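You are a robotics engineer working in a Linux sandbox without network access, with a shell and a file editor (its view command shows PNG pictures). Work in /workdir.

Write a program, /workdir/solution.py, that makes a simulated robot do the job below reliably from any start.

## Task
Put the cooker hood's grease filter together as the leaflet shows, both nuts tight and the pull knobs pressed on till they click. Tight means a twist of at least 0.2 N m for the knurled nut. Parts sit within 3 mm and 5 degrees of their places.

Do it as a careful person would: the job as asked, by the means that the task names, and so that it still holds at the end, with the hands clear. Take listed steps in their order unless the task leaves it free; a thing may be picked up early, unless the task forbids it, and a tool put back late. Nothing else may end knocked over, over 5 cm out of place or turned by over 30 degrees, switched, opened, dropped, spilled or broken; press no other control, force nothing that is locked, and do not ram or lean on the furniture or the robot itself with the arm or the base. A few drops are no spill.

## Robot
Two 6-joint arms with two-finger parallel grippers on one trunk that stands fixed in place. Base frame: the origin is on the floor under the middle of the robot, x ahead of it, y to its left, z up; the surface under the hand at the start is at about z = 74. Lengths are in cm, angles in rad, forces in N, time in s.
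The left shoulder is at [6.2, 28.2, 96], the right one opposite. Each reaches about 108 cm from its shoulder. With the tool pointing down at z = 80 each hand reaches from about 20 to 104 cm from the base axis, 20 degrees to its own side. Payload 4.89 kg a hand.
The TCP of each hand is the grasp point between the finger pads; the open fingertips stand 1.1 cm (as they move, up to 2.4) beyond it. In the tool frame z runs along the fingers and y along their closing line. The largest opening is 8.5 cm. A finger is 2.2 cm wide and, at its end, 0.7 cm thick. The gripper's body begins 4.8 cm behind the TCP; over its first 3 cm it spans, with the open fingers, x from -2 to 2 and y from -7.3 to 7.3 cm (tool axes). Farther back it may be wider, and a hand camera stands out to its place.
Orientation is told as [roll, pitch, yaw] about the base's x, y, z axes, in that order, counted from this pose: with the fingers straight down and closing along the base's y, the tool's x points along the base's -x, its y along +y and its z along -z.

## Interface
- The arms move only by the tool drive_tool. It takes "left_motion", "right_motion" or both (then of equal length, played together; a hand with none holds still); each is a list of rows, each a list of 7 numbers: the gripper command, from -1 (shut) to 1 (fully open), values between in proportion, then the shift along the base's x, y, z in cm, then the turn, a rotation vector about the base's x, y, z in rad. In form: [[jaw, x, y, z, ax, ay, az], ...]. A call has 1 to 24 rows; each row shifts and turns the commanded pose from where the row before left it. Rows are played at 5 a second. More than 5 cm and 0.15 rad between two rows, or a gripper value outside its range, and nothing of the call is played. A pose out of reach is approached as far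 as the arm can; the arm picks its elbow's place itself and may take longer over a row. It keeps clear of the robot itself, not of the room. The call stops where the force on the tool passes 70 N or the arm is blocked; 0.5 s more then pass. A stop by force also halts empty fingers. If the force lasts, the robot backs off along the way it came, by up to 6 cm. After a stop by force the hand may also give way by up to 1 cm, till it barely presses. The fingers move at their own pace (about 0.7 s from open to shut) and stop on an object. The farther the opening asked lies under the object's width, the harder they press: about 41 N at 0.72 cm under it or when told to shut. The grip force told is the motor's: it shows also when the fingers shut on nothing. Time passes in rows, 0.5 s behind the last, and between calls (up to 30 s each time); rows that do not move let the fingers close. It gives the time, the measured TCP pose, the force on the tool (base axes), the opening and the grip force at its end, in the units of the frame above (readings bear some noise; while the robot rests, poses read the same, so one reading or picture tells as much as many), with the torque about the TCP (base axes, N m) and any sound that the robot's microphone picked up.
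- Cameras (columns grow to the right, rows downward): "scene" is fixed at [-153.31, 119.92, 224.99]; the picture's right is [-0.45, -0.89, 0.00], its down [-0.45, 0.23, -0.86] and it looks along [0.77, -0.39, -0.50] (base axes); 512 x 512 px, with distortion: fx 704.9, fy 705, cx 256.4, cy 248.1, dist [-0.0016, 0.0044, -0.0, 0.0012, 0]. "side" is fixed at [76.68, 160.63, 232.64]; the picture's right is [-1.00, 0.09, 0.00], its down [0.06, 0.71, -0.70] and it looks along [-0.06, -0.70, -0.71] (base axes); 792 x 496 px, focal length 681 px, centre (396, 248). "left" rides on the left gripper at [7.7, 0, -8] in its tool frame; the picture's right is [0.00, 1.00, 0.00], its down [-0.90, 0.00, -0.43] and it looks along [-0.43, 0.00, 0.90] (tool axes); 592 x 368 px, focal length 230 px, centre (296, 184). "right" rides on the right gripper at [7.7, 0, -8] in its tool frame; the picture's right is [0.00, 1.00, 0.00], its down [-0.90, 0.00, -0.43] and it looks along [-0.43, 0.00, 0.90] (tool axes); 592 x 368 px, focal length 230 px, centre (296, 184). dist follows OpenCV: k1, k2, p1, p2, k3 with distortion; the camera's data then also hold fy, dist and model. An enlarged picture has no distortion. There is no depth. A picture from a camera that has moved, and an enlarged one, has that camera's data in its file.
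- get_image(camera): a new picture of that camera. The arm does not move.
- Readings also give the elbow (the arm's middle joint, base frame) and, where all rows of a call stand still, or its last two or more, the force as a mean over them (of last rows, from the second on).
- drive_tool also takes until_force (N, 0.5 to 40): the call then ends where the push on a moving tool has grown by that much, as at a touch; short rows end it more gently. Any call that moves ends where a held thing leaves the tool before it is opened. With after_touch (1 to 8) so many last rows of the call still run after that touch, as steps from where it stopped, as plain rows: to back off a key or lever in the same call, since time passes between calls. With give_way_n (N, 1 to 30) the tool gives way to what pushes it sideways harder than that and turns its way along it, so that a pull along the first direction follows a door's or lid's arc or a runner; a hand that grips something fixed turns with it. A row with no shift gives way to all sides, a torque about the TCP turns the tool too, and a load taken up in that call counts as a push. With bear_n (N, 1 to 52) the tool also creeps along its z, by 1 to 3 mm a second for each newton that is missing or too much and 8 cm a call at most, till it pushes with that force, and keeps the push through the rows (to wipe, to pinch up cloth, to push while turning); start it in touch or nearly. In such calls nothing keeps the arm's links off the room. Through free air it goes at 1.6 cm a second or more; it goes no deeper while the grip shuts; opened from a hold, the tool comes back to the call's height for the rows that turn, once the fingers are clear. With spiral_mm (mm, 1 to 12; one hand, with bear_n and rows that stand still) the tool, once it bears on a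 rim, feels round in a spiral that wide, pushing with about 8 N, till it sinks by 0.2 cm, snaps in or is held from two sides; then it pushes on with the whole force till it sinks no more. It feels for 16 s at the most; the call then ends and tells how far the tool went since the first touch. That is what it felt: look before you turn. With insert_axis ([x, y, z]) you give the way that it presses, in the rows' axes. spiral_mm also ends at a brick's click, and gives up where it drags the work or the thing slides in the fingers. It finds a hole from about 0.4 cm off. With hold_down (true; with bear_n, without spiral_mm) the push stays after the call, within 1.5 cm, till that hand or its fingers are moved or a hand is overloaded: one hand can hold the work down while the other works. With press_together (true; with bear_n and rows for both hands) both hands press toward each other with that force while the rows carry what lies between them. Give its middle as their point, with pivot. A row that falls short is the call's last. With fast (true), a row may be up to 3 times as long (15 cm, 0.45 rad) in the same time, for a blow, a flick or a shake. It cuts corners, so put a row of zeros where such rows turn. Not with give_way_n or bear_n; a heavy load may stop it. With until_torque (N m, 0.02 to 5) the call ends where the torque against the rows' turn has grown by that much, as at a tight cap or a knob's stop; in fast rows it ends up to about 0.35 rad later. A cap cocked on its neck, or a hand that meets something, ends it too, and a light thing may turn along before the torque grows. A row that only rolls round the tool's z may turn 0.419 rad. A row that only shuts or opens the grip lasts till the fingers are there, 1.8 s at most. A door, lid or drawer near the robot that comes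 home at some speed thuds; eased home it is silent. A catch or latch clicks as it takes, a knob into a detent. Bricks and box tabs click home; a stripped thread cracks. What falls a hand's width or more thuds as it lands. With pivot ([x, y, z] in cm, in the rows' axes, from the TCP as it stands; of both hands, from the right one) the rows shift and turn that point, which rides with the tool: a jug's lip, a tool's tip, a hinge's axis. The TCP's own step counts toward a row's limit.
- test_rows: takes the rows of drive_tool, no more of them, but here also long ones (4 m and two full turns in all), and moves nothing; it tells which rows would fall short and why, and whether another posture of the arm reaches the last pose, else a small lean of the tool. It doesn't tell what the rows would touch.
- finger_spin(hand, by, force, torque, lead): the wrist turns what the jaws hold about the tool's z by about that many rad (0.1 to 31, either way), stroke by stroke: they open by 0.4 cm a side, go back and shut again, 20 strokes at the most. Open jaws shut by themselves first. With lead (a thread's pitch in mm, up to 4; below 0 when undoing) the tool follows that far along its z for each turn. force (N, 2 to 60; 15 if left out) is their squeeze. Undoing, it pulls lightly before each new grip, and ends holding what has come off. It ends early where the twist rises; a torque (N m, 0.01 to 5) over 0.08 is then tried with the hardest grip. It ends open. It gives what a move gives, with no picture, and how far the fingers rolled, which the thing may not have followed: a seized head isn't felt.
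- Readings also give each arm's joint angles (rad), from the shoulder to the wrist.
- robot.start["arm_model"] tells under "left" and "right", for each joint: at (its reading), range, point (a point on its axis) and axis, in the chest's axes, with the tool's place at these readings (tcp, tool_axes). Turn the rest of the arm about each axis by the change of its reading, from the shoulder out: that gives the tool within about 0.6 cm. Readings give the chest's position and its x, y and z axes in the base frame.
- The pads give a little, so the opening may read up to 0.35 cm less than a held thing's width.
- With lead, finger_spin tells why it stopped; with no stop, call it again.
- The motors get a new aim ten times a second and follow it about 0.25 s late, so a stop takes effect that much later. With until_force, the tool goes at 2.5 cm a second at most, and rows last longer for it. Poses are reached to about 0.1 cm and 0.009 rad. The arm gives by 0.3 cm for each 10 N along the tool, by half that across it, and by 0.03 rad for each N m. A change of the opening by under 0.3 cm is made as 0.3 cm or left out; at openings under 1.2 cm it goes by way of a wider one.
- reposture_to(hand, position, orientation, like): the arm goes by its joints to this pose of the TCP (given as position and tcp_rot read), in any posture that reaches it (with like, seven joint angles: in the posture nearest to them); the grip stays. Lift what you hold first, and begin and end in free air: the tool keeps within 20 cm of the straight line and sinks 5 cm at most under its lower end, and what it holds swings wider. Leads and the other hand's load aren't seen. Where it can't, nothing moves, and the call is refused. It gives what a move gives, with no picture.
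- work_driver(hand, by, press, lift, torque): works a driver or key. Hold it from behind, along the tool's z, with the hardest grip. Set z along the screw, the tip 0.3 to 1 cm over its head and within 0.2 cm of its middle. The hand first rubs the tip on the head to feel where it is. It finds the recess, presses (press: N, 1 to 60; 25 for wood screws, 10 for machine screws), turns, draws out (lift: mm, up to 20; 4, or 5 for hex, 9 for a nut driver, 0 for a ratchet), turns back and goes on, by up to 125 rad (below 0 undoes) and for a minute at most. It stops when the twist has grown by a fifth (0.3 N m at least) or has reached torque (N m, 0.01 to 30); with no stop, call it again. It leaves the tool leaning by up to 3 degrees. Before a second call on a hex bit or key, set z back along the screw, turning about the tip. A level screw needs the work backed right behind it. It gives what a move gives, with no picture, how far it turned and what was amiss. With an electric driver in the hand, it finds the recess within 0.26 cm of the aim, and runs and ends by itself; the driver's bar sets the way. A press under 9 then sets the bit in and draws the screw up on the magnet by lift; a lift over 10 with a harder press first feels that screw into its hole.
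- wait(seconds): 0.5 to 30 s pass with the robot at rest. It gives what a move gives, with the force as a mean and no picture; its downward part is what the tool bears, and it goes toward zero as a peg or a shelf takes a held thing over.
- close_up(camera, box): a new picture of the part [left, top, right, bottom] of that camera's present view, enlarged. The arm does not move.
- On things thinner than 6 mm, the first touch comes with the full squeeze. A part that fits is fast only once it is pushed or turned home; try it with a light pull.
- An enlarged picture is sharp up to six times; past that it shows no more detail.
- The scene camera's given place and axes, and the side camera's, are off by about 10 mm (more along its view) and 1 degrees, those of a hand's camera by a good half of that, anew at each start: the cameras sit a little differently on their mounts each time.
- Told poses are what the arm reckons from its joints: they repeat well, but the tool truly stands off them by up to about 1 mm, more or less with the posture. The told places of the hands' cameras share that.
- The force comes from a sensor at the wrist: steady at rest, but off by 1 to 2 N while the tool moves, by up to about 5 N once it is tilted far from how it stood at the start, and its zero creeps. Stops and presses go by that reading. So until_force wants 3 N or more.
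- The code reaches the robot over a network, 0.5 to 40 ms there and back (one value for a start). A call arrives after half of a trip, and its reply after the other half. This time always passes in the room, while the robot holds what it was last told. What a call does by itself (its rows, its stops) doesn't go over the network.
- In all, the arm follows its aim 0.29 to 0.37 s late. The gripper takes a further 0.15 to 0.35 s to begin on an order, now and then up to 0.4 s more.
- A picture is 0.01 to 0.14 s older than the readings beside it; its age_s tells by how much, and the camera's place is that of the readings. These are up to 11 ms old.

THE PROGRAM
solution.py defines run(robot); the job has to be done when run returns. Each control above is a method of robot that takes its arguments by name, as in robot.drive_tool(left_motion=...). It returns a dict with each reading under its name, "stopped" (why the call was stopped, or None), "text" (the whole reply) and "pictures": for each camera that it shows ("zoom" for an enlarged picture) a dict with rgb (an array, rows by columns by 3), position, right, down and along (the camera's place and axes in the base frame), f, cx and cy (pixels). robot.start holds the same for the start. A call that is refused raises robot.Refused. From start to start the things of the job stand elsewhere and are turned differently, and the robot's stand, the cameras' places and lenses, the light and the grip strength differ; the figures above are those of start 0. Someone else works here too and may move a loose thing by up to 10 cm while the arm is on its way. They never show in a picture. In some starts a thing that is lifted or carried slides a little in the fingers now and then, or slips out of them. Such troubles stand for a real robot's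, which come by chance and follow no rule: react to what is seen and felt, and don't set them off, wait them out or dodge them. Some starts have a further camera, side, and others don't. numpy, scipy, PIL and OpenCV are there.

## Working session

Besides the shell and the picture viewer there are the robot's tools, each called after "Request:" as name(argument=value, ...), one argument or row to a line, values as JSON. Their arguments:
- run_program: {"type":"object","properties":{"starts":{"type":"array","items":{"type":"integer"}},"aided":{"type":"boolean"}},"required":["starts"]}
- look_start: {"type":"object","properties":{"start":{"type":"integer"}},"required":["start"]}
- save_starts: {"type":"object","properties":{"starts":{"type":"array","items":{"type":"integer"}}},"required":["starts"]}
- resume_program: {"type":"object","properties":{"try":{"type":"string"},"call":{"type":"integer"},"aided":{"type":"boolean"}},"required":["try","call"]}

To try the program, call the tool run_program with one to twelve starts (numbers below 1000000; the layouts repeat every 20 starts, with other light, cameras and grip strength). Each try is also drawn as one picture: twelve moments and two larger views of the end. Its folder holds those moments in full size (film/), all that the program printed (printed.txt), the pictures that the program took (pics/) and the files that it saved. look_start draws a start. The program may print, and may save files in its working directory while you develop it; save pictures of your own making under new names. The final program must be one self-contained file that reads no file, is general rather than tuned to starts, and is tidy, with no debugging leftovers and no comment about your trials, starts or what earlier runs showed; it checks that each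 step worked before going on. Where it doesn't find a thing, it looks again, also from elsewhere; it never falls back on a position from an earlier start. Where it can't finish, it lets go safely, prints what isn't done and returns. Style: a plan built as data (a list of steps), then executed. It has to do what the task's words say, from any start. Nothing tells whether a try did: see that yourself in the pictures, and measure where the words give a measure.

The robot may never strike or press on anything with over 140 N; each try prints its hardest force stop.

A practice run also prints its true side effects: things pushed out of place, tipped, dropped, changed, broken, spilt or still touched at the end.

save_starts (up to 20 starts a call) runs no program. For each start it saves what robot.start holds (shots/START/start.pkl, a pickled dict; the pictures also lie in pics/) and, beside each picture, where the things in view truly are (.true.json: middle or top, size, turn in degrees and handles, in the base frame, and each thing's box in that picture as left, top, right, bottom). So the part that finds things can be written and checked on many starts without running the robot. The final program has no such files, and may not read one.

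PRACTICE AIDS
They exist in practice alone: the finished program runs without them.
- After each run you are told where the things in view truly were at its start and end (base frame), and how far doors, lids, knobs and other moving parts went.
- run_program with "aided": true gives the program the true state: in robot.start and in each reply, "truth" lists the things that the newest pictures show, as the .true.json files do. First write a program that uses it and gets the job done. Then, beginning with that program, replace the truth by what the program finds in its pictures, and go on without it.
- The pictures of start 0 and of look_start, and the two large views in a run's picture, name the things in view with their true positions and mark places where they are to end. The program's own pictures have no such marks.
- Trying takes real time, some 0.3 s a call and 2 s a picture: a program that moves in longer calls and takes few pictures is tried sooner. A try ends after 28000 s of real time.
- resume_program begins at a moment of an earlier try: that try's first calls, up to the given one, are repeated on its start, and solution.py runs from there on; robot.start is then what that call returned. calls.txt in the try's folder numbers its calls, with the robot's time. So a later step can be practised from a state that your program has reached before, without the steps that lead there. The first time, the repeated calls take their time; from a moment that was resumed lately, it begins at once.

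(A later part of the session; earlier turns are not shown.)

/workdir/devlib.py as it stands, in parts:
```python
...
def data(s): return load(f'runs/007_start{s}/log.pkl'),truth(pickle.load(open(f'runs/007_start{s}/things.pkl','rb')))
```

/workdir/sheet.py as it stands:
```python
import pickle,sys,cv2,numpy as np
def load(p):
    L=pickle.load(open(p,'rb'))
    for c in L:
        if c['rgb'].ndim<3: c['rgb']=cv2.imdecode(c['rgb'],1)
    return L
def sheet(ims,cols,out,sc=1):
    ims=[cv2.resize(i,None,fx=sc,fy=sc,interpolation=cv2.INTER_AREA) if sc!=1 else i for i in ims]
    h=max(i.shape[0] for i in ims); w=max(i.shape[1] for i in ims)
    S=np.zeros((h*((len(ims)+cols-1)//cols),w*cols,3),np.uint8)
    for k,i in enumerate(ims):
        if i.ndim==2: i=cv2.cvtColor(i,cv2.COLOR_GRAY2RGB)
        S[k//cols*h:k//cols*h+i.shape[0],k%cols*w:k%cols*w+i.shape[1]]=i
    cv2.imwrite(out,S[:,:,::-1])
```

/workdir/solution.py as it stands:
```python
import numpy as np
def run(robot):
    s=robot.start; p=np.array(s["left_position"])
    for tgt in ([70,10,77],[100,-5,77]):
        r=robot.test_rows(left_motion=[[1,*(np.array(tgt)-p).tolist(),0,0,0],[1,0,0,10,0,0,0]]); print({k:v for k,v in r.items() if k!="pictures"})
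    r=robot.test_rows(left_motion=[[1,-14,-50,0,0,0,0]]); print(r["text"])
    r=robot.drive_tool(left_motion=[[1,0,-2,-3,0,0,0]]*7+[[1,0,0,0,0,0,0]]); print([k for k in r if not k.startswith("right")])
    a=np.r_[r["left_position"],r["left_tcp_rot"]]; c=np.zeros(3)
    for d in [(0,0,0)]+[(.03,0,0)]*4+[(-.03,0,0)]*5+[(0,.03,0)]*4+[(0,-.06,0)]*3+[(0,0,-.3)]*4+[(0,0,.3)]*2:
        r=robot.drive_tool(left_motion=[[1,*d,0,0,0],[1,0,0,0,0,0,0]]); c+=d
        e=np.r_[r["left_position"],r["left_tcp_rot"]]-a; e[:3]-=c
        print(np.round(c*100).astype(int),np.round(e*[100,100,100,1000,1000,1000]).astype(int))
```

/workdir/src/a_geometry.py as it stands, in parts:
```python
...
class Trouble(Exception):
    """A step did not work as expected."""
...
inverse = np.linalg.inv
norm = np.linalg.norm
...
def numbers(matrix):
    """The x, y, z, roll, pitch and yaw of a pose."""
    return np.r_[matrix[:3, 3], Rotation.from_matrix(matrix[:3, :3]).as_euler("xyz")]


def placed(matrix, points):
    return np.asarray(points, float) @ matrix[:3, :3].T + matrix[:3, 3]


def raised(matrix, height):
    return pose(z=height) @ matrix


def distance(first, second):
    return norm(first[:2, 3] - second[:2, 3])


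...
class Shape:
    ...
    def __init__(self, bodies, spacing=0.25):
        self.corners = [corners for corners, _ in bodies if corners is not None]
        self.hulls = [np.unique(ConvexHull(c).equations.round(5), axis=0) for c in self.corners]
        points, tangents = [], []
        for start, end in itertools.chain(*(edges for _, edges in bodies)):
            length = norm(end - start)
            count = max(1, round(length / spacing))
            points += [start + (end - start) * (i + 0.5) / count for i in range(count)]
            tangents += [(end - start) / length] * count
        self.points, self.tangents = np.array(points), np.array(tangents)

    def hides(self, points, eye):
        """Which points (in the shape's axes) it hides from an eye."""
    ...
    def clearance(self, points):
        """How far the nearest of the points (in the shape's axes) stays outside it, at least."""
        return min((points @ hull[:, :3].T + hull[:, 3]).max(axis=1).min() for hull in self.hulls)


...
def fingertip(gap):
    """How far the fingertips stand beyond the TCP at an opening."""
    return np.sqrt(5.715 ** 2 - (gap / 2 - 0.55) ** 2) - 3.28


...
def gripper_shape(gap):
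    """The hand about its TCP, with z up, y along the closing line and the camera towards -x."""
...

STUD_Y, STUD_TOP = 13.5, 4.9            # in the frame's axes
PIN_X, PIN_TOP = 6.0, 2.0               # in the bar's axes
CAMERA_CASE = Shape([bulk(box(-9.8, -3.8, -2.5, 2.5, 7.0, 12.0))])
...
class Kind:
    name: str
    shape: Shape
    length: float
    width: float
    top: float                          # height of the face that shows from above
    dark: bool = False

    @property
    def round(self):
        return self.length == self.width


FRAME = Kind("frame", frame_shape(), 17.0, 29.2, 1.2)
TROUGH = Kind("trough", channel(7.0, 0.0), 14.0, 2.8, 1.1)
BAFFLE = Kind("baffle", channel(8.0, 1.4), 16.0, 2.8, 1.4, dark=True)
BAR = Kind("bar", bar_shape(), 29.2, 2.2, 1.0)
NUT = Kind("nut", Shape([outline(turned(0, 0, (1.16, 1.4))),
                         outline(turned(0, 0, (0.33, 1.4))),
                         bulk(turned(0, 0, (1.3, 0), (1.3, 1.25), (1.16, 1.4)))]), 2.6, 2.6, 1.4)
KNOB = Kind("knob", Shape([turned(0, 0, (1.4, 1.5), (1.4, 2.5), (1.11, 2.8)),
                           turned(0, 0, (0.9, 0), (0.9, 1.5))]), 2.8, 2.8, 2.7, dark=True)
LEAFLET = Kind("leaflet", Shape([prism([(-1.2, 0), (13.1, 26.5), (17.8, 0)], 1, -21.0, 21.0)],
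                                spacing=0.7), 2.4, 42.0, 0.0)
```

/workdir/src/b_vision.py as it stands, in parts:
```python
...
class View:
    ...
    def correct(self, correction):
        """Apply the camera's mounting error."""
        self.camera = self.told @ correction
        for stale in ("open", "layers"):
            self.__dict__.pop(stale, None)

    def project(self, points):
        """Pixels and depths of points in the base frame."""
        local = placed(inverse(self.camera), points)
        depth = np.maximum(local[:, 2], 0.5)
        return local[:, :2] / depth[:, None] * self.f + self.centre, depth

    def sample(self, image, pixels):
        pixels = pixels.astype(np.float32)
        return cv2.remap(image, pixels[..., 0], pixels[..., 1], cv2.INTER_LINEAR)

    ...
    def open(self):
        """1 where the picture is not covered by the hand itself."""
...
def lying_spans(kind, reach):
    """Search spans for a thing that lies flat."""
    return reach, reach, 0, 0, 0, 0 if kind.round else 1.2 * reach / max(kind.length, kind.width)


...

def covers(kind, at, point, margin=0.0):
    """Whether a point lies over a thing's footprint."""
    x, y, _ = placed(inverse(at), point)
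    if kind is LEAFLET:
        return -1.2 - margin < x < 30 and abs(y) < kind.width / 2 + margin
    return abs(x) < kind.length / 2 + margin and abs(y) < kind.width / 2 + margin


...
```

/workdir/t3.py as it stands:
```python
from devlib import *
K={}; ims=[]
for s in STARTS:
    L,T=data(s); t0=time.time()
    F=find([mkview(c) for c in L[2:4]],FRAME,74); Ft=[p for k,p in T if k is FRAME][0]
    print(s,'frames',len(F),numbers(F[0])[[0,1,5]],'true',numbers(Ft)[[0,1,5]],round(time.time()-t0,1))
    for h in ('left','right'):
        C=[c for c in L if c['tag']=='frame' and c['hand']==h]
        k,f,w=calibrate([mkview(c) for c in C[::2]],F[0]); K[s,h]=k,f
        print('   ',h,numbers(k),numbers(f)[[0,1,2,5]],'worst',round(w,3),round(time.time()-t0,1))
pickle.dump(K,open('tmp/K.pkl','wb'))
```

```bash
cd /workdir
cat > src/c_arms.py <<'EOF'


# ------------------------------------------------------------------------------------------ hands

class Hand:
    """One arm with its gripper and camera."""

    def __init__(self, robot, name):
        self.robot, self.name, self.reading = robot, name, robot.start
        self.side = 1 if name == "left" else -1
        self.shoulder = np.array(robot.start["arm_model"][name]["point"][0][:2])
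        self.jaw = 1.0
        self.correction = np.eye(4)     # of the camera's told pose
        self.table = TABLE              # the table's height as this arm reckons it
        self.holding = None             # the kind of thing in the fingers
        self.grip = None                # its pose in the hand's axes

    def read(self, what):
        return self.reading[f"{self.name}_{what}"]

    @property
    def pose(self):
        return pose(*self.read("position"), *self.read("tcp_rot"))

    @property
    def gap(self):
        return float(np.clip(self.read("finger_gap"), 0, 8.5))

    def rows(self, targets, stride, turn):
        """Rows that lead through the targets; the wrist turns the way that stays within its range."""
        here, joints = numbers(self.pose), self.read("joint angles")
        here[5] += 2 * np.pi * round((self.side * (joints[6] - joints[0]) - here[5]) / (2 * np.pi))
        path = [pose(*here)]
        for there in map(numbers, targets):
            change = there - here
            count = int(max(norm(change[:3]) / stride, np.abs(change[3:]).sum() / turn)) + 1
            path += [pose(*(here + change * (i + 1) / count)) for i in range(count)]
            here = there
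        return [[self.jaw, *(b[:3, 3] - a[:3, 3]).tolist(),
                 *Rotation.from_matrix(b[:3, :3] @ a[:3, :3].T).as_rotvec().tolist()]
                for a, b in zip(path, path[1:])]

    def still(self, count):
        return [[self.jaw, 0, 0, 0, 0, 0, 0]] * count

    def play(self, rows, **options):
        """Play rows; returns why they were stopped, if they were."""
        for first in range(0, len(rows), 24):
            self.reading = self.robot.drive_tool(
                **{f"{self.name}_motion": rows[first:first + 24]}, **options)
            if self.reading["stopped"]:
                return self.reading["stopped"]
        return None

    def reaches(self, *targets):
        """Whether the arm can go through these poses, with a little reach to spare."""
        outward = [(at[:2, 3] - self.shoulder) / norm(at[:2, 3] - self.shoulder) for at in targets]
        rows = self.rows([pose(*out) @ at for out, at in zip(outward, targets)], 100.0, 2.0)
        return "short" not in self.robot.test_rows(**{f"{self.name}_motion": rows})["text"]

    def move(self, *targets, stride=4.0):
        """Go through the poses in free air."""
        stopped = self.play(self.rows(targets, stride, 0.13) + self.still(1))
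        if stopped or norm(self.pose[:3, 3] - targets[-1][:3, 3]) > 0.6:
            raise Trouble(f"the {self.name} hand did not arrive: {stopped or 'out of reach'}")

    def settle(self, target, span):
        """Come as near to a pose as the joints allow, for a part that reaches that far from the TCP."""
        for _ in range(6):
            self.move(target, stride=1.5)
            x, y, z, roll, pitch, yaw = np.abs(numbers(inverse(target) @ self.pose))
            if x < 0.025 and y + span * yaw < 0.06 and z + span * max(roll, pitch) < 0.1:
                return

    def feel(self, target, stride=0.2, force=4.0):
        """Go towards a pose till the hand meets something; returns whether it did."""
        return bool(self.play(self.rows([target], stride, 0.03), until_force=force))

    def open_to(self, gap):
        self.jaw = float(np.clip(gap / 4.25 - 1, -1, 1))
        self.play(self.still(5))

    def look(self):
        self.reading = self.robot.get_image(camera=self.name)
        return View(self.reading["pictures"][self.name], self.correction, self.pose, self.gap)

    def look_closely(self, points):
        """The whole picture, and an enlarged one of the part of it that shows the points."""
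        wide = self.look()
        pixels = wide.project(points)[0].clip(0, wide.size)
        low, high = pixels.min(axis=0), pixels.max(axis=0)
        half = wide.size / 2 * np.clip(((high - low + 16) / wide.size).max(), 1 / 5, 1 / 1.2)
        middle = np.clip((low + high) / 2, half, wide.size - half)
        corners = [int(value) for value in (*(middle - half), *(middle + half))]
        picture = self.robot.close_up(camera=self.name, box=corners)["pictures"]["zoom"]
        return [wide, View(picture, self.correction, self.pose, self.gap)]


def grip_pose(kind, shift=0.0, pitch=0.0, roll=0.0):
    """Where a part sits in the hand: gripped that far from its middle, the hand leaning so much."""
    height = kind.pinch + 0.8 * abs(pitch) + 2.5 * abs(roll)
    return pose(z=-fingertip(kind.width), roll=-roll, pitch=-pitch) @ pose(x=shift, z=-height)


def room(bodies, obstacles):
    """The least clearance between two lists of (shape, pose)."""
    least = np.inf
    for (one, here), (other, there) in itertools.product(bodies, obstacles):
        between = inverse(here) @ there
        if norm(between[:3, 3]) < one.radius + other.radius:
            least = min(least, one.clearance(placed(between, other.points)),
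                        other.clearance(placed(inverse(between), np.vstack(one.corners))))
    return least


def hand_bodies(at, gap):
    return [(gripper_shape(round(gap, 1)), at), (CAMERA_CASE, at)]
EOF
cat > src/d_job.py <<'EOF'


# ------------------------------------------------------------------------------------------- plan

@dataclass(frozen=True, eq=False)
class Step:
    name: str
    kind: Kind
    seat: np.ndarray                    # the part's final pose in the frame's axes
    gate: float                         # height over the table at which it first meets its guides
    finish: str = "release"             # the Job method that makes it fast
    shift: float = 0.0                  # grip that far from its middle, to keep clear of the studs


def make_plan():
    """The leaflet's steps in their order."""
    plan = [Step(f"trough at {y:+d}", TROUGH, pose(y=y, z=0.4), 2.3, shift=3.2 * (abs(y) == 10))
            for y in (10, 6, 2, -2, -6, -10)]
    plan += [Step(f"baffle at {y:+d}", BAFFLE, pose(y=y, z=1.1), 2.3) for y in (-8, -4, 0, 4, 8)]
    plan += [Step("clamp bar", BAR, pose(z=2.5, yaw=np.pi / 2), STUD_TOP)]
    plan += [Step(f"nut at {y:+.1f}", NUT, pose(y=y, z=3.5), STUD_TOP, "screw_tight")
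             for y in (-STUD_Y, STUD_Y)]
    plan += [Step(f"knob at {y:+.0f}", KNOB, pose(y=y, z=3.5), 2.5 + PIN_TOP, "press_home")
             for y in (-PIN_X, PIN_X)]
    return plan


# -------------------------------------------------------------------------------------------- job

LOOKOUT = 32.0                          # height over the table for surveys; clears the leaflet
LOOKOUTS = [[(48, 30), (66, 30), (82, 30)], [(42, 8), (62, 8), (78, 12), (72, 55), (46, 55)]]
CALIBRATION = [(-1.2, 0.45), (-1.2, 0.85), (0.0, 0.85), (0.0, 0.45), (0.0, 0.15), (1.0, 0.5)]
CARRY = 6.5                             # height of a carried part over the table; clears the studs
TIGHT = 0.35                            # N m
ATTEMPTS = 6


class Job:
    def __init__(self, robot, plan):
        self.robot, self.plan = robot, plan
        self.hands = [Hand(robot, "left"), Hand(robot, "right")]
        self.frame = self.leaflet = None
        self.loose = []                 # (kind, pose) of the parts on the table
        self.views = []                 # the last survey's pictures
        self.done = []

    # ---- what is where

    def assembled(self):
        return [(FRAME.shape, self.frame)] + [(s.kind.shape, self.frame @ s.seat) for s in self.done]

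    def obstacles(self, but=None):
        return (self.assembled() + [(LEAFLET.shape, self.leaflet)]
                + [(kind.shape, at) for kind, at in self.loose if at is not but])

    def missing(self):
        wanted = [step.kind for step in self.plan if step not in self.done]
        for kind, _ in self.loose:
            wanted.remove(kind)
        return wanted

    def lookouts(self):
        """Pictures of the table from above; each further batch adds some from other places."""
        self.views = []
        for stations in LOOKOUTS:
            for hand in self.hands:
                self.use(hand)
                for x, y in stations:
                    station = pose(x, hand.side * y, TABLE + LOOKOUT)
                    if hand.reaches(station):
                        self.rise(hand, LOOKOUT)
                        hand.move(station)
                        self.views.append((hand, hand.look()))
            yield [view for _, view in self.views]

    def survey(self):
        """Find the frame, the leaflet and the loose parts."""
        self.loose = []
        for views in self.lookouts():
            frames = find(views, FRAME, self.hands[0].table)
            if not frames:
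                continue
            self.frame = frames[0]
            for hand in self.hands:
                if not hand.calibrated:
                    self.calibrate(hand)
            for hand, view in self.views:
                view.correct(hand.correction)
            table = np.mean([hand.table for hand in self.hands])
            known = [(FRAME, self.frame)]
            if self.leaflet is None:
                self.leaflet = next(iter(find(views, LEAFLET, table, known)), None)
            if self.leaflet is None:
                continue
            known.append((LEAFLET, self.leaflet))
            self.loose = []
            for kind in dict.fromkeys(sorted(self.missing(), key=lambda kind: -kind.length)):
                found = find(views, kind, table, known + self.loose)
                self.loose += [(kind, at) for at in found[:self.missing().count(kind)]]
            if not self.missing():
                return
        if self.frame is None or self.leaflet is None:
            raise Trouble("the frame or the leaflet is not in sight")

    def calibrate(self, hand):
        """Look at the frame from several sides to learn how the hand's camera truly sits."""
        self.use(hand)
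        self.rise(hand, LOOKOUT)
        mount = inverse(hand.pose) @ hand.look().told
        slant = np.arcsin(mount[0, 2])
        rim = placed(self.frame, [(x, y, 2) for x in (-10, 10) for y in (-16, 16)])
        views = []
        for yaw, lean in CALIBRATION:
            target = pose(*self.frame[:3, 3], pitch=slant - lean, yaw=hand.side * yaw)
            target = target @ pose(*(-mount[:3, 3] - 27 * mount[:3, 2])) @ pose(x=1.0)
            if hand.reaches(target):
                hand.move(target)
                views.append(hand.look_closely(rim)[1])
        correction, frame, worst = calibrate(views, self.frame)
        if len(views) < 3 or worst > 0.3:
            raise Trouble(f"the {hand.name} camera's views of the frame do not agree")
        hand.correction, hand.table, hand.calibrated = correction, frame[2, 3], True
        self.frame = frame

    def locate_frame(self, hand, views, blockers):
        """Refresh the frame's pose from a hand's pictures."""
        x, y, _, _, _, yaw = numbers(self.frame)
        frame, support = fit(views, FRAME.shape, pose(x, y, hand.table, yaw=yaw),
                             lying_spans(FRAME, 0.5), (0, 0, 0.05, 0, 0, 0),
                             blockers + self.assembled()[1:])
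        if support < 0.25:
            raise Trouble("the frame is not where it was")
        self.frame = frame

    # ---- getting about

    def rise(self, hand, height):
        lift = hand.table + height - hand.pose[2, 3]
        if lift > 0.3:
            hand.move(raised(hand.pose, lift), stride=2.5)

    def park(self, hand):
        rest = pose(44, hand.side * 48, TABLE + LOOKOUT)
        if distance(hand.pose, rest) > 1:
            self.rise(hand, 14)
            here = numbers(hand.pose)
            back = (hand.shoulder - here[:2]) * 0.12
            hand.move(pose(*(here[:2] + back), TABLE + LOOKOUT, *here[3:]), rest)

    def use(self, hand):
        for other in self.hands:
            if other is not hand:
                self.park(other)

    def travel(self, hand, target):
        """Go to a pose over the parts, round the leaflet if it is in the way."""
        def bodies(at):
            load = [(hand.holding.shape, at @ hand.grip)] if hand.holding else []
            return hand_bodies(at, hand.gap) + load

        def clear(path):
            stops = [numbers(at) for at in path]
            between = [pose(*(a + share * (b - a))) for a, b in zip(stops, stops[1:])
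                       for share in np.linspace(0, 1, 12)]
            rooms = [room(bodies(at), [(LEAFLET.shape, self.leaflet)]) for at in between]
            return min(rooms) > min(2.0, rooms[0] - 0.3, rooms[-1] - 0.3)

        height = CARRY + (1.5 if any(step.kind is KNOB for step in self.done) else 0)
        height += hand.table - (hand.grip[2, 3] if hand.holding else -2.5)
        start, end = (raised(at, max(height - at[2, 3], 0)) for at in (hand.pose, target))
        for detour in (0, 5, 10, 16, 24):
            away = pose(*(-detour * self.leaflet[:3, 0]))
            path = [start, away @ start, away @ end, end]
            if clear(path):
                hand.move(*path, target, stride=3.5)
                return
        raise Trouble("the leaflet is in the way")

    # ---- taking a part

    def grasps(self, hand, kind, grips):
        """(part's pose, hand's pose, grip, opening) with room for the fingers, the easiest first."""
        turns = np.arange(0, 2 * np.pi, np.pi / (6 if kind.round else 1))
        parts = sorted((at for other, at in self.loose if other is kind),
                       key=lambda at: norm(at[:2, 3] - hand.shoulder))
        for grip, part in itertools.product(grips, parts):
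            poses = [part @ pose(yaw=turn) @ inverse(grip) for turn in turns]
            for at in sorted(poses, key=lambda at: abs(numbers(at)[5])):
                for opening in (kind.width + 1.6, kind.width + 0.9):
                    bodies = hand_bodies(at, opening)
                    if abs(numbers(at)[5]) < 2.5 and room(bodies, self.obstacles(but=part)) > 0.3:
                        yield part, at, grip, opening
                        break

    def pick(self, hand, kind, part, grasp, grip, opening):
        turn = inverse(part) @ grasp @ grip
        at = pose(z=hand.table - part[2, 3]) @ part @ turn
        around = [(x, y, kind.top) for x in (-1, 1) for y in (-1, 1)] * np.array(
            [min(kind.length, 16) / 2 + 1, kind.width / 2 + 1, 1])

        def sight(reach):
            views = hand.look_closely(placed(at, around))
            seen, support = fit(views, kind.shape, at, lying_spans(kind, reach))
            if support < 0.25:
                raise Trouble(f"the {kind.name} is not where it was")
            return seen

        hand.open_to(opening)
        self.travel(hand, raised(at @ inverse(grip), 6.0))
        at = sight(1.0)
        hand.move(raised(at @ inverse(grip), 4.0))
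        if hand.feel(at @ inverse(grip), stride=0.4):
            raise Trouble(f"the fingers met something on the way to the {kind.name}")
        at = sight(0.4)
        hand.settle(at @ inverse(grip), 1.0)
        hand.open_to(0)
        if not kind.width - 0.45 < hand.gap < kind.width + 0.2:
            raise Trouble(f"the fingers did not close on the {kind.name}")
        x, _, z, *_ = numbers(inverse(hand.pose) @ at)
        hand.holding, hand.grip = kind, pose(x - grip[0, 3], 0, z - grip[2, 3]) @ grip
        self.loose = [(other, where) for other, where in self.loose if where is not part]

    def fetch(self, step):
        """Take a part for the step with a hand that can also put it in; returns that hand."""
        kind, seat = step.kind, self.frame @ step.seat
        parts = [at for other, at in self.loose if other is kind]
        if not parts:
            raise Trouble(f"no {kind.name} is in sight")
        hands = sorted(self.hands, key=lambda hand: min(
            max(norm(at[:2, 3] - hand.shoulder) for at in (part, seat)) for part in parts))
        for hand in hands:
            self.use(hand)
            for part, grasp, grip, opening in self.grasps(hand, kind, [grip_pose(kind, step.shift)]):
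                goal = self.goal(hand, step, grip, grasp)
                if hand.reaches(raised(grasp, 7), grasp, raised(goal, 5), goal):
                    self.pick(hand, kind, part, grasp, grip, opening)
                    return hand
        shifts = (0.0,) if kind.round else (0.0, 3.5, -3.5)
        grips = [grip_pose(kind, shift, pitch, roll) for roll in (0.0, 0.15, -0.15)
                 for pitch in (0.0, -0.25, -0.45, -0.65) for shift in shifts]
        for hand in sorted(self.hands, key=lambda hand: norm(parts[0][:2, 3] - hand.shoulder)):
            self.use(hand)
            for part, grasp, grip, opening in self.grasps(hand, kind, grips):
                if hand.reaches(raised(grasp, 7), grasp):
                    self.pick(hand, kind, part, grasp, grip, opening)
                    self.set_down(hand)
                    return None
        raise Trouble(f"no {kind.name} can be gripped")

    def set_down(self, hand):
        """Lay the held part on bare table where both hands reach it."""
        kind = hand.holding
        patch = np.mgrid[-kind.length / 2 - 2:kind.length / 2 + 2:1.0, -5:5.1:1.0, :1].reshape(3, -1).T
        spots = [pose(x, y, hand.table, yaw=yaw) for x in range(40, 84, 3) for y in range(-48, 49, 3)
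                 for yaw in (0.0, -hand.side * np.pi / 2)]
        for spot in sorted(spots, key=lambda at: distance(at, pose(55, 0))):
            points = placed(spot, patch)
            if any(covers(other, at, points, 0.5).any() for other, at in self.loose + [(FRAME, self.frame)]):
                continue
            layers = [view.sample(view.layers, view.project(points)[0][None])[0] for _, view in self.views]
            bare = np.any([(seen[:, 0] < 0.3) & (seen[:, 2] > 0.9) for seen in layers], axis=0)
            target = spot @ inverse(hand.grip)
            if bare.all() and hand.reaches(raised(target, 7), target):
                self.travel(hand, raised(target, 2.5))
                hand.feel(raised(target, -0.5))
                self.loose.append((kind, spot))
                self.release(hand)
                return
        raise Trouble(f"there is no room to lay the {kind.name} down")

    # ---- putting it in

    def goal(self, hand, step, grip, near):
        """The hand's pose with the part on its seat."""
        poses = [self.frame @ step.seat @ pose(yaw=turn) @ inverse(grip) for turn in (0, np.pi)]
        return min(poses, key=lambda at: abs(numbers(at)[5] - 0.1 * numbers(near)[5]))

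    def align(self, hand, step, hover):
        """Line the held part up over its seat, both as seen in the same pictures."""
        kind = step.kind
        for _ in range(6):
            held = hand.pose @ hand.grip
            nearest = max(-kind.length / 2, -9.0 - hand.grip[0, 3])
            views = hand.look_closely(placed(held, [
                (x, y, z) for x in (nearest - 1, min(nearest + 6, kind.length / 2 + 1))
                for y in (-2.5, 2.5) for z in (-2.0, kind.top)]))
            tilt = 0.0 if kind.round else 0.08
            held, support = fit(views, kind.shape, held, (0.5, 0, 0.5, 0, tilt, 0),
                                (0, 0.1, 0, 0.01, 0.02, 0 if kind.round else 0.01))
            if support < 0.2:
                raise Trouble(f"the {kind.name} is not seen in the fingers")
            hand.grip = inverse(hand.pose) @ held
            self.locate_frame(hand, views, [(kind.shape, held)])
            target = raised(self.goal(hand, step, hand.grip, hand.pose), hover)
            x, y, z, roll, pitch, yaw = np.abs(numbers(inverse(target @ hand.grip) @ held))
            span = kind.length / 2
            if x < 0.04 and y + span * yaw < 0.08 and z + span * max(roll, pitch) < 0.25:
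                return
            hand.settle(target, span)

    def insert(self, hand, step):
        hover = step.gate + 0.6 - step.seat[2, 3]
        self.travel(hand, raised(self.goal(hand, step, hand.grip, hand.pose), hover + 1.0))
        for _ in range(4):
            self.align(hand, step, hover)
            above = hand.pose
            hand.feel(raised(above, -hover - 0.3), stride=0.15)
            depth = self.frame[2, 3] + step.gate - (hand.pose @ hand.grip)[2, 3]
            if depth > (0.4 if step.kind.round else step.gate - step.seat[2, 3] - 0.3):
                return
            hand.move(raised(above, 0.8), stride=1.0)
        raise Trouble(f"the {step.kind.name} does not go in")

    def release(self, hand):
        hand.open_to(hand.holding.width + 0.5)
        hand.holding = None
        hand.play([[hand.jaw, 0, 0, 0.8, 0, 0, 0]] * 6 + hand.still(1))

    def screw_tight(self, hand):
        for _ in range(6):
            hand.reading = self.robot.finger_spin(hand=hand.name, by=31.0, lead=1.0, torque=TIGHT)
            if "torque asked" in hand.reading["text"]:
                self.release(hand)
                return
        raise Trouble("the nut does not come tight")

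    def press_home(self, hand):
        hand.play(hand.still(20), bear_n=50.0)
        self.release(hand)

    def check(self, hand, step):
        """See that the part sits on its seat."""
        kind = step.kind
        seat = self.frame @ step.seat
        hand.open_to(8.5)
        hand.move(raised(self.goal(hand, step, grip_pose(kind), hand.pose), 6.0))
        views = hand.look_closely(placed(seat, np.vstack(kind.shape.corners)))
        self.locate_frame(hand, views, [(kind.shape, seat)])
        seat = self.frame @ step.seat
        tilt = 0.0 if kind.round else 0.05
        at, support = fit(views, kind.shape, seat, (0.3, 0.3, 0.6, 0, tilt, 0), (0, 0, 0, 0.02, 0, tilt),
                          self.assembled())
        off = norm(placed(at, kind.shape.points) - placed(seat, kind.shape.points), axis=1).max()
        print(step.name, "support", round(support, 2), "off", round(off, 2), numbers(inverse(seat) @ at).round(3))

    def perform(self, step):
        hand = self.fetch(step) or self.fetch(step)
        if hand is None:
            raise Trouble(f"no hand can bring a {step.kind.name} to its place")
        self.insert(hand, step)
        getattr(self, step.finish)(hand)
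        self.check(hand, step)
        self.done.append(step)

    def let_go(self):
        """Free the hands without dropping anything."""
        for hand in self.hands:
            if hand.holding and hand.gap > 1.5:
                self.set_down(hand)
            elif hand.jaw < -0.9:
                hand.open_to(hand.gap + 1.0)
            hand.holding = None
            self.rise(hand, 12)


def run(robot):
    job = Job(robot, make_plan())
    surveyed = False
    for step in job.plan:
        for _ in range(ATTEMPTS):
            try:
                if not surveyed:
                    job.let_go()
                    job.survey()
                    surveyed = True
                job.perform(step)
                break
            except Trouble as trouble:
                print(f"{step.name}: {trouble}")
                surveyed = False
        else:
            break
    job.let_go()
    for hand in job.hands:
        job.park(hand)
    left = [step.name for step in job.plan if step not in job.done]
    print("Not done: " + ", ".join(left) if left else "The filter is assembled.")
EOF
python3 - <<'EOF'
s=open('/workdir/src/a_geometry.py').read()
s=s.replace('''        self.points, self.tangents = np.array(points), np.array(tangents)
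''','''        self.points, self.tangents = np.array(points), np.array(tangents)
        self.radius = norm(np.vstack(self.corners), axis=1).max()
''')
s=s.replace('''STUD_Y, STUD_TOP =''','''TABLE = 74.0                            # roughly; the calibration measures it
STUD_Y, STUD_TOP =''')
s=s.replace('''    dark: bool = False
''','''    pinch: float = 0.0                  # height of the fingertips over its underside when gripped
    dark: bool = False
''')
s=s.replace("14.0, 2.8, 1.1)","14.0, 2.8, 1.1, 0.55)").replace("16.0, 2.8, 1.4, dark","16.0, 2.8, 1.4, 0.5, dark").replace("29.2, 2.2, 1.0)","29.2, 2.2, 1.0, 0.25)").replace("2.6, 2.6, 1.4)","2.6, 2.6, 1.4, 0.4)").replace("2.8, 2.8, 2.7, dark","2.8, 2.8, 2.7, 1.0, dark")
open('/workdir/src/a_geometry.py','w').write(s)
s=open('/workdir/src/c_arms.py').read()
s=s.replace('''        self.table = TABLE ''','''        self.calibrated = False
        self.table = TABLE ''')
open('/workdir/src/c_arms.py','w').write(s)
s=open('/workdir/src/b_vision.py').read()
s=s.replace('''def covers(kind, at, point, margin=0.0):
    """Whether a point lies over a thing's footprint."""
    x, y, _ = placed(inverse(at), point)
    if kind is LEAFLET:
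        return -1.2 - margin < x < 30 and abs(y) < kind.width / 2 + margin
    return abs(x) < kind.length / 2 + margin and abs(y) < kind.width / 2 + margin
''','''def covers(kind, at, points, margin=0.0):
    """Whether points lie over a thing's footprint; the leaflet's reaches to the table's back."""
    x, y, _ = placed(inverse(at), points).T
    along = -x if kind is LEAFLET else np.abs(x)
    return (along < kind.length / 2 + margin) & (np.abs(y) < kind.width / 2 + margin)
''')
open('/workdir/src/b_vision.py','w').write(s)
EOF
cat > hook.py <<'EOF'


# ======== DEV HOOK ========
import pickle as _pk, traceback as _tb, sys as _sys, time as _time, builtins as _bi
_LOG=[]; _F=open("dev.txt","w"); _N=[0]
def _w(*a): _F.write(" ".join(str(x) for x in a)+"\n"); _F.flush()
def _r(a,n=2): return np.round(np.asarray(a,float),n).tolist()
def print(*a): _w("PRINT",*a); _bi.print(*a)
class _Rec:
    def __init__(s,robot): s._r=robot; s.start=robot.start; s.Refused=robot.Refused; _LOG.append(("start",{},s._pack(robot.start)))
    def _pack(s,r):
        r=dict(r); r["pictures"]={k:dict(c,rgb=cv2.imencode(".png",c["rgb"])[1]) for k,c in r.get("pictures",{}).items() if k not in("scene","side")}; return r
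    def __getattr__(s,name):
        def call(**k):
            r=getattr(s._r,name)(**k); _LOG.append((name,k,s._pack(r))); _N[0]=len(_LOG)-1
            for c in r.get("pictures",{}).values(): c["id"]=_N[0]
            h=k.get("hand") or ("left" if "left_motion" in k else "right")
            f=_sys._getframe(1); who=[]
            while f and len(who)<4: who.append(f.f_code.co_name); f=f.f_back
            if name=="test_rows": _w(_N[0],"test",h,r["text"][:90])
            elif name not in("get_image","close_up"):
                extra={a:b for a,b in r.items() if not a.startswith(("left","right","chest")) and a not in("text","pictures","truth","t","stopped")}
                _w(_N[0],"t=%.0f"%r["t"],"<".join(who[1:]),h[0],_r(r[h+"_position"]),_r(r[h+"_tcp_rot"],3),"gap",r[h+"_finger_gap"],"F",r[h+"_ft_force"],"M",r[h+"_moment"],(r["stopped"] or "")[:110],extra or "")
            return r
        return call
_View=View
class View(_View):
    def __init__(s,p,*a): _View.__init__(s,p,*a); s.id=p.get("id")
_fit=fit; _FITS=[]
def fit(views,shape,start,spans,slack=(0,)*6,blockers=()):
    at,sup=_fit(views,shape,start,spans,slack,blockers); who=_sys._getframe(1).f_code.co_name
    nm=lambda sh:[k.name for k in globals().values() if isinstance(k,Kind) and k.shape is sh][0]
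    if who!="find":
        _FITS.append((who,nm(shape),[(v.id,v.camera,v.hand,v.gap) for v in views],start,at,sup,spans,slack,[(nm(a),b) for a,b in blockers]))
        _w("   fit#%d"%(len(_FITS)-1),who,nm(shape),"sup %.2f"%sup,"d",_r(numbers(inverse(start)@at),3),"at",_r(numbers(at),3))
    return at,sup
_cal=calibrate
def calibrate(*a):
    r=_cal(*a); _w("CAL",_r(numbers(r[0]),3),_r(numbers(r[1]),3),r[2]); return r
_find=find
def find(v,k,*a):
    r=_find(v,k,*a); _w("FIND",k.name,[_r(numbers(x)[[0,1,5]]) for x in r]); return r
_run=run
def run(robot):
    try: _run(_Rec(robot))
    except Exception: print(_tb.format_exc()[-1200:])
    finally: _pk.dump((_LOG,_FITS),open("rec.pkl","wb"))
EOF
cat > build.py <<'EOF'
import glob,sys
s=''.join(open(f).read() for f in sorted(glob.glob('/workdir/src/[a-z]_*.py')))
if 'final' not in sys.argv: s+=open('/workdir/hook.py').read()
compile(s,'solution.py','exec'); open('/workdir/solution.py','w').write(s); print(len(s.split('\n')),'lines')
EOF
python3 build.py
```

```text
1021 lines
```

Request:
run_program(
  starts=[0],
)

```text
start 0: the program ran to its end; ended at 5 s after 4 calls; force stops 0; side effects: none; picture: runs/009_start0/film.png
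truly, at the start (base frame, cm): filter frame middle [72.6, 5.0, 76.4], turned -90.0 degrees; grease trough middle [62.2, 24.6, 74.7], turned -97.0 degrees; grease trough middle [54.8, 37.7, 74.7], turned 12.0 degrees; grease trough middle [66.0, 42.6, 74.7], turned 129.0 degrees; grease trough middle [79.8, 24.4, 74.7], turned -89.0 degrees; grease trough middle [81.4, 35.2, 74.7], turned -87.0 degrees; grease trough middle [66.1, 54.6, 74.7], turned -109.0 degrees; baffle middle [70.5, -20.7, 74.7], turned -169.0 degrees; baffle middle [71.9, -41.9, 74.7], turned -32.0 degrees; baffle middle [62.5, -30.1, 74.7], turned 174.0 degrees; baffle middle [85.6, -8.0, 74.7], turned 170.0 degrees; baffle middle [82.2, -29.1, 74.7], turned -10.0 degrees; clamp bar middle [58.4, -4.9, 75.0], turned -89.0 degrees; knurled nut middle [92.6, -12.1, 74.7], turned 148.0 degrees; pull knob middle [86.3, 17.0, 75.4], turned -85.0 degrees; knurled nut middle [89.0, -37.4, 74.7], turned -46.0 degrees
truly, at the end (base frame, cm): filter frame middle [72.6, 5.0, 76.4], turned -90.0 degrees; grease trough middle [62.2, 24.6, 74.7], turned -97.0 degrees; grease trough middle [54.8, 37.7, 74.7], turned 12.0 degrees; grease trough middle [66.0, 42.6, 74.7], turned 129.0 degrees; grease trough middle [79.8, 24.4, 74.7], turned -89.0 degrees; grease trough middle [81.4, 35.2, 74.7], turned -87.0 degrees; grease trough middle [66.1, 54.6, 74.7], turned -109.0 degrees; baffle middle [70.5, -20.7, 74.7], turned -169.0 degrees; baffle middle [71.9, -41.9, 74.7], turned -32.0 degrees; baffle middle [62.5, -30.1, 74.7], turned 174.0 degrees; baffle middle [85.6, -8.0, 74.7], turned 170.0 degrees; baffle middle [82.2, -29.1, 74.7], turned -10.0 degrees; clamp bar middle [58.4, -4.9, 75.0], turned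 -89.0 degrees; knurled nut middle [92.6, -12.1, 74.7], turned 148.0 degrees; pull knob middle [86.3, 17.0, 75.4], turned -85.0 degrees; knurled nut middle [89.0, -37.4, 74.7], turned -46.0 degrees
Traceback (most recent call last):
  File "solution.py", line 1018, in run
    try: _run(_Rec(robot))
         ~~~~^^^^^^^^^^^^^
  File "solution.py", line 960, in run
    job.survey()
    ~~~~~~~~~~^^
  File "solution.py", line 665, in survey
    for views in self.lookouts():
                 ~~~~~~~~~~~~~^^
  File "solution.py", line 659, in lookouts
    self.views.append((hand, hand.look()))
                             ~~~~~~~~~^^
  File "solution.py", line 554, in look
    return View(self.reading["pictures"][self.name], self.correction, self.pose, self.gap)
                                                                      ^^^^^^^^^
  File "solution.py", line 492, in pose
    return pose(*self.read("position"), *self.read("tcp_rot"))
                 ~~~~~~~~~^^^^^^^^^^^^
  File "solution.py", line 488, in read
    return self.reading[f"{self.name}_{what}"]
           ~~~~~~~~~~~~^^^^^^^^^^^^^^^^^^^^^^^
KeyError: 'left_position'
```

```bash
cd /workdir; python3 - <<'EOF'
s=open('/workdir/src/c_arms.py').read()
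s=s.replace('''        self.reading = self.robot.get_image(camera=self.name)
        return View(self.reading["pictures"][self.name], self.correction, self.pose, self.gap)
''','''        picture = self.robot.get_image(camera=self.name)["pictures"][self.name]
        return View(picture, self.correction, self.pose, self.gap)
''')
open('/workdir/src/c_arms.py','w').write(s)
EOF
python3 build.py
```

```text
1021 lines
```

Request:
run_program(
  starts=[0],
)

```text
start 0: the program ran to its end; ended at 736 s after 509 calls; force stops 0; side effects: none; picture: runs/010_start0/film.png
truly, at the start (base frame, cm): filter frame middle [72.6, 5.0, 76.4], turned -90.0 degrees; grease trough middle [62.2, 24.6, 74.7], turned -97.0 degrees; grease trough middle [54.8, 37.7, 74.7], turned 12.0 degrees; grease trough middle [66.0, 42.6, 74.7], turned 129.0 degrees; grease trough middle [79.8, 24.4, 74.7], turned -89.0 degrees; grease trough middle [81.4, 35.2, 74.7], turned -87.0 degrees; grease trough middle [66.1, 54.6, 74.7], turned -109.0 degrees; baffle middle [70.5, -20.7, 74.7], turned -169.0 degrees; baffle middle [71.9, -41.9, 74.7], turned -32.0 degrees; baffle middle [62.5, -30.1, 74.7], turned 174.0 degrees; baffle middle [85.6, -8.0, 74.7], turned 170.0 degrees; baffle middle [82.2, -29.1, 74.7], turned -10.0 degrees; clamp bar middle [58.4, -4.9, 75.0], turned -89.0 degrees; knurled nut middle [92.6, -12.1, 74.7], turned 148.0 degrees; pull knob middle [86.3, 17.0, 75.4], turned -85.0 degrees; knurled nut middle [89.0, -37.4, 74.7], turned -46.0 degrees
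truly, at the end (base frame, cm): filter frame middle [72.5, 5.8, 76.4], turned -90.0 degrees; grease trough middle [72.7, 11.8, 75.1], turned -90.0 degrees; grease trough middle [72.6, 15.8, 75.1], turned 90.0 degrees; grease trough middle [72.6, 7.9, 75.1], turned 90.0 degrees; grease trough middle [72.4, -4.2, 75.1], turned -91.0 degrees; grease trough middle [72.6, -0.3, 75.1], turned -90.0 degrees; grease trough middle [72.6, 3.9, 75.1], turned -90.0 degrees; baffle middle [70.5, -20.7, 74.7], turned -169.0 degrees; baffle middle [64.0, -32.9, 74.7], turned -180.0 degrees; baffle middle [55.1, 21.0, 74.7], turned 0.0 degrees; baffle middle [85.6, -8.0, 74.7], turned 170.0 degrees; baffle middle [82.2, -29.1, 74.7], turned -10.0 degrees; clamp bar middle [58.4, -4.9, 75.0], turned -89.0 degrees; knurled nut middle [92.6, -12.1, 74.7], turned 148.0 degrees; pull knob middle [86.3, 17.0, 75.4], turned -85.0 degrees; knurled nut middle [89.0, -37.4, 74.7], turned -46.0 degrees
trough at +10 support 0.3 off 0.31 [-0.017 -0.09   0.179 -0.044  0.008  0.001]
trough at +6 support 0.43 off 0.09 [ 0.023 -0.063  0.032  0.005 -0.002 -0.   ]
trough at +2 support 0.49 off 0.05 [ 0.008 -0.01   0.031  0.004 -0.     0.003]
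trough at -2 support 0.43 off 0.1 [ 0.054 -0.065  0.032  0.003  0.    -0.   ]
trough at -6 support 0.48 off 0.11 [ 0.069 -0.063  0.026  0.007 -0.001 -0.   ]
trough at -10 support 0.39 off 0.08 [-0.028  0.046  0.031  0.004  0.001 -0.003]
baffle at -8: the baffle is not seen in the fingers
baffle at -8: the baffle is not seen in the fingers
baffle at -8: the baffle is not seen in the fingers
baffle at -8: the baffle is not seen in the fingers
baffle at -8: the baffle is not seen in the fingers
baffle at -8: the baffle is not seen in the fingers
Not done: baffle at -8, baffle at -4, baffle at +0, baffle at +4, baffle at +8, clamp bar, nut at -13.5, nut at +13.5, knob at -6, knob at +6
```

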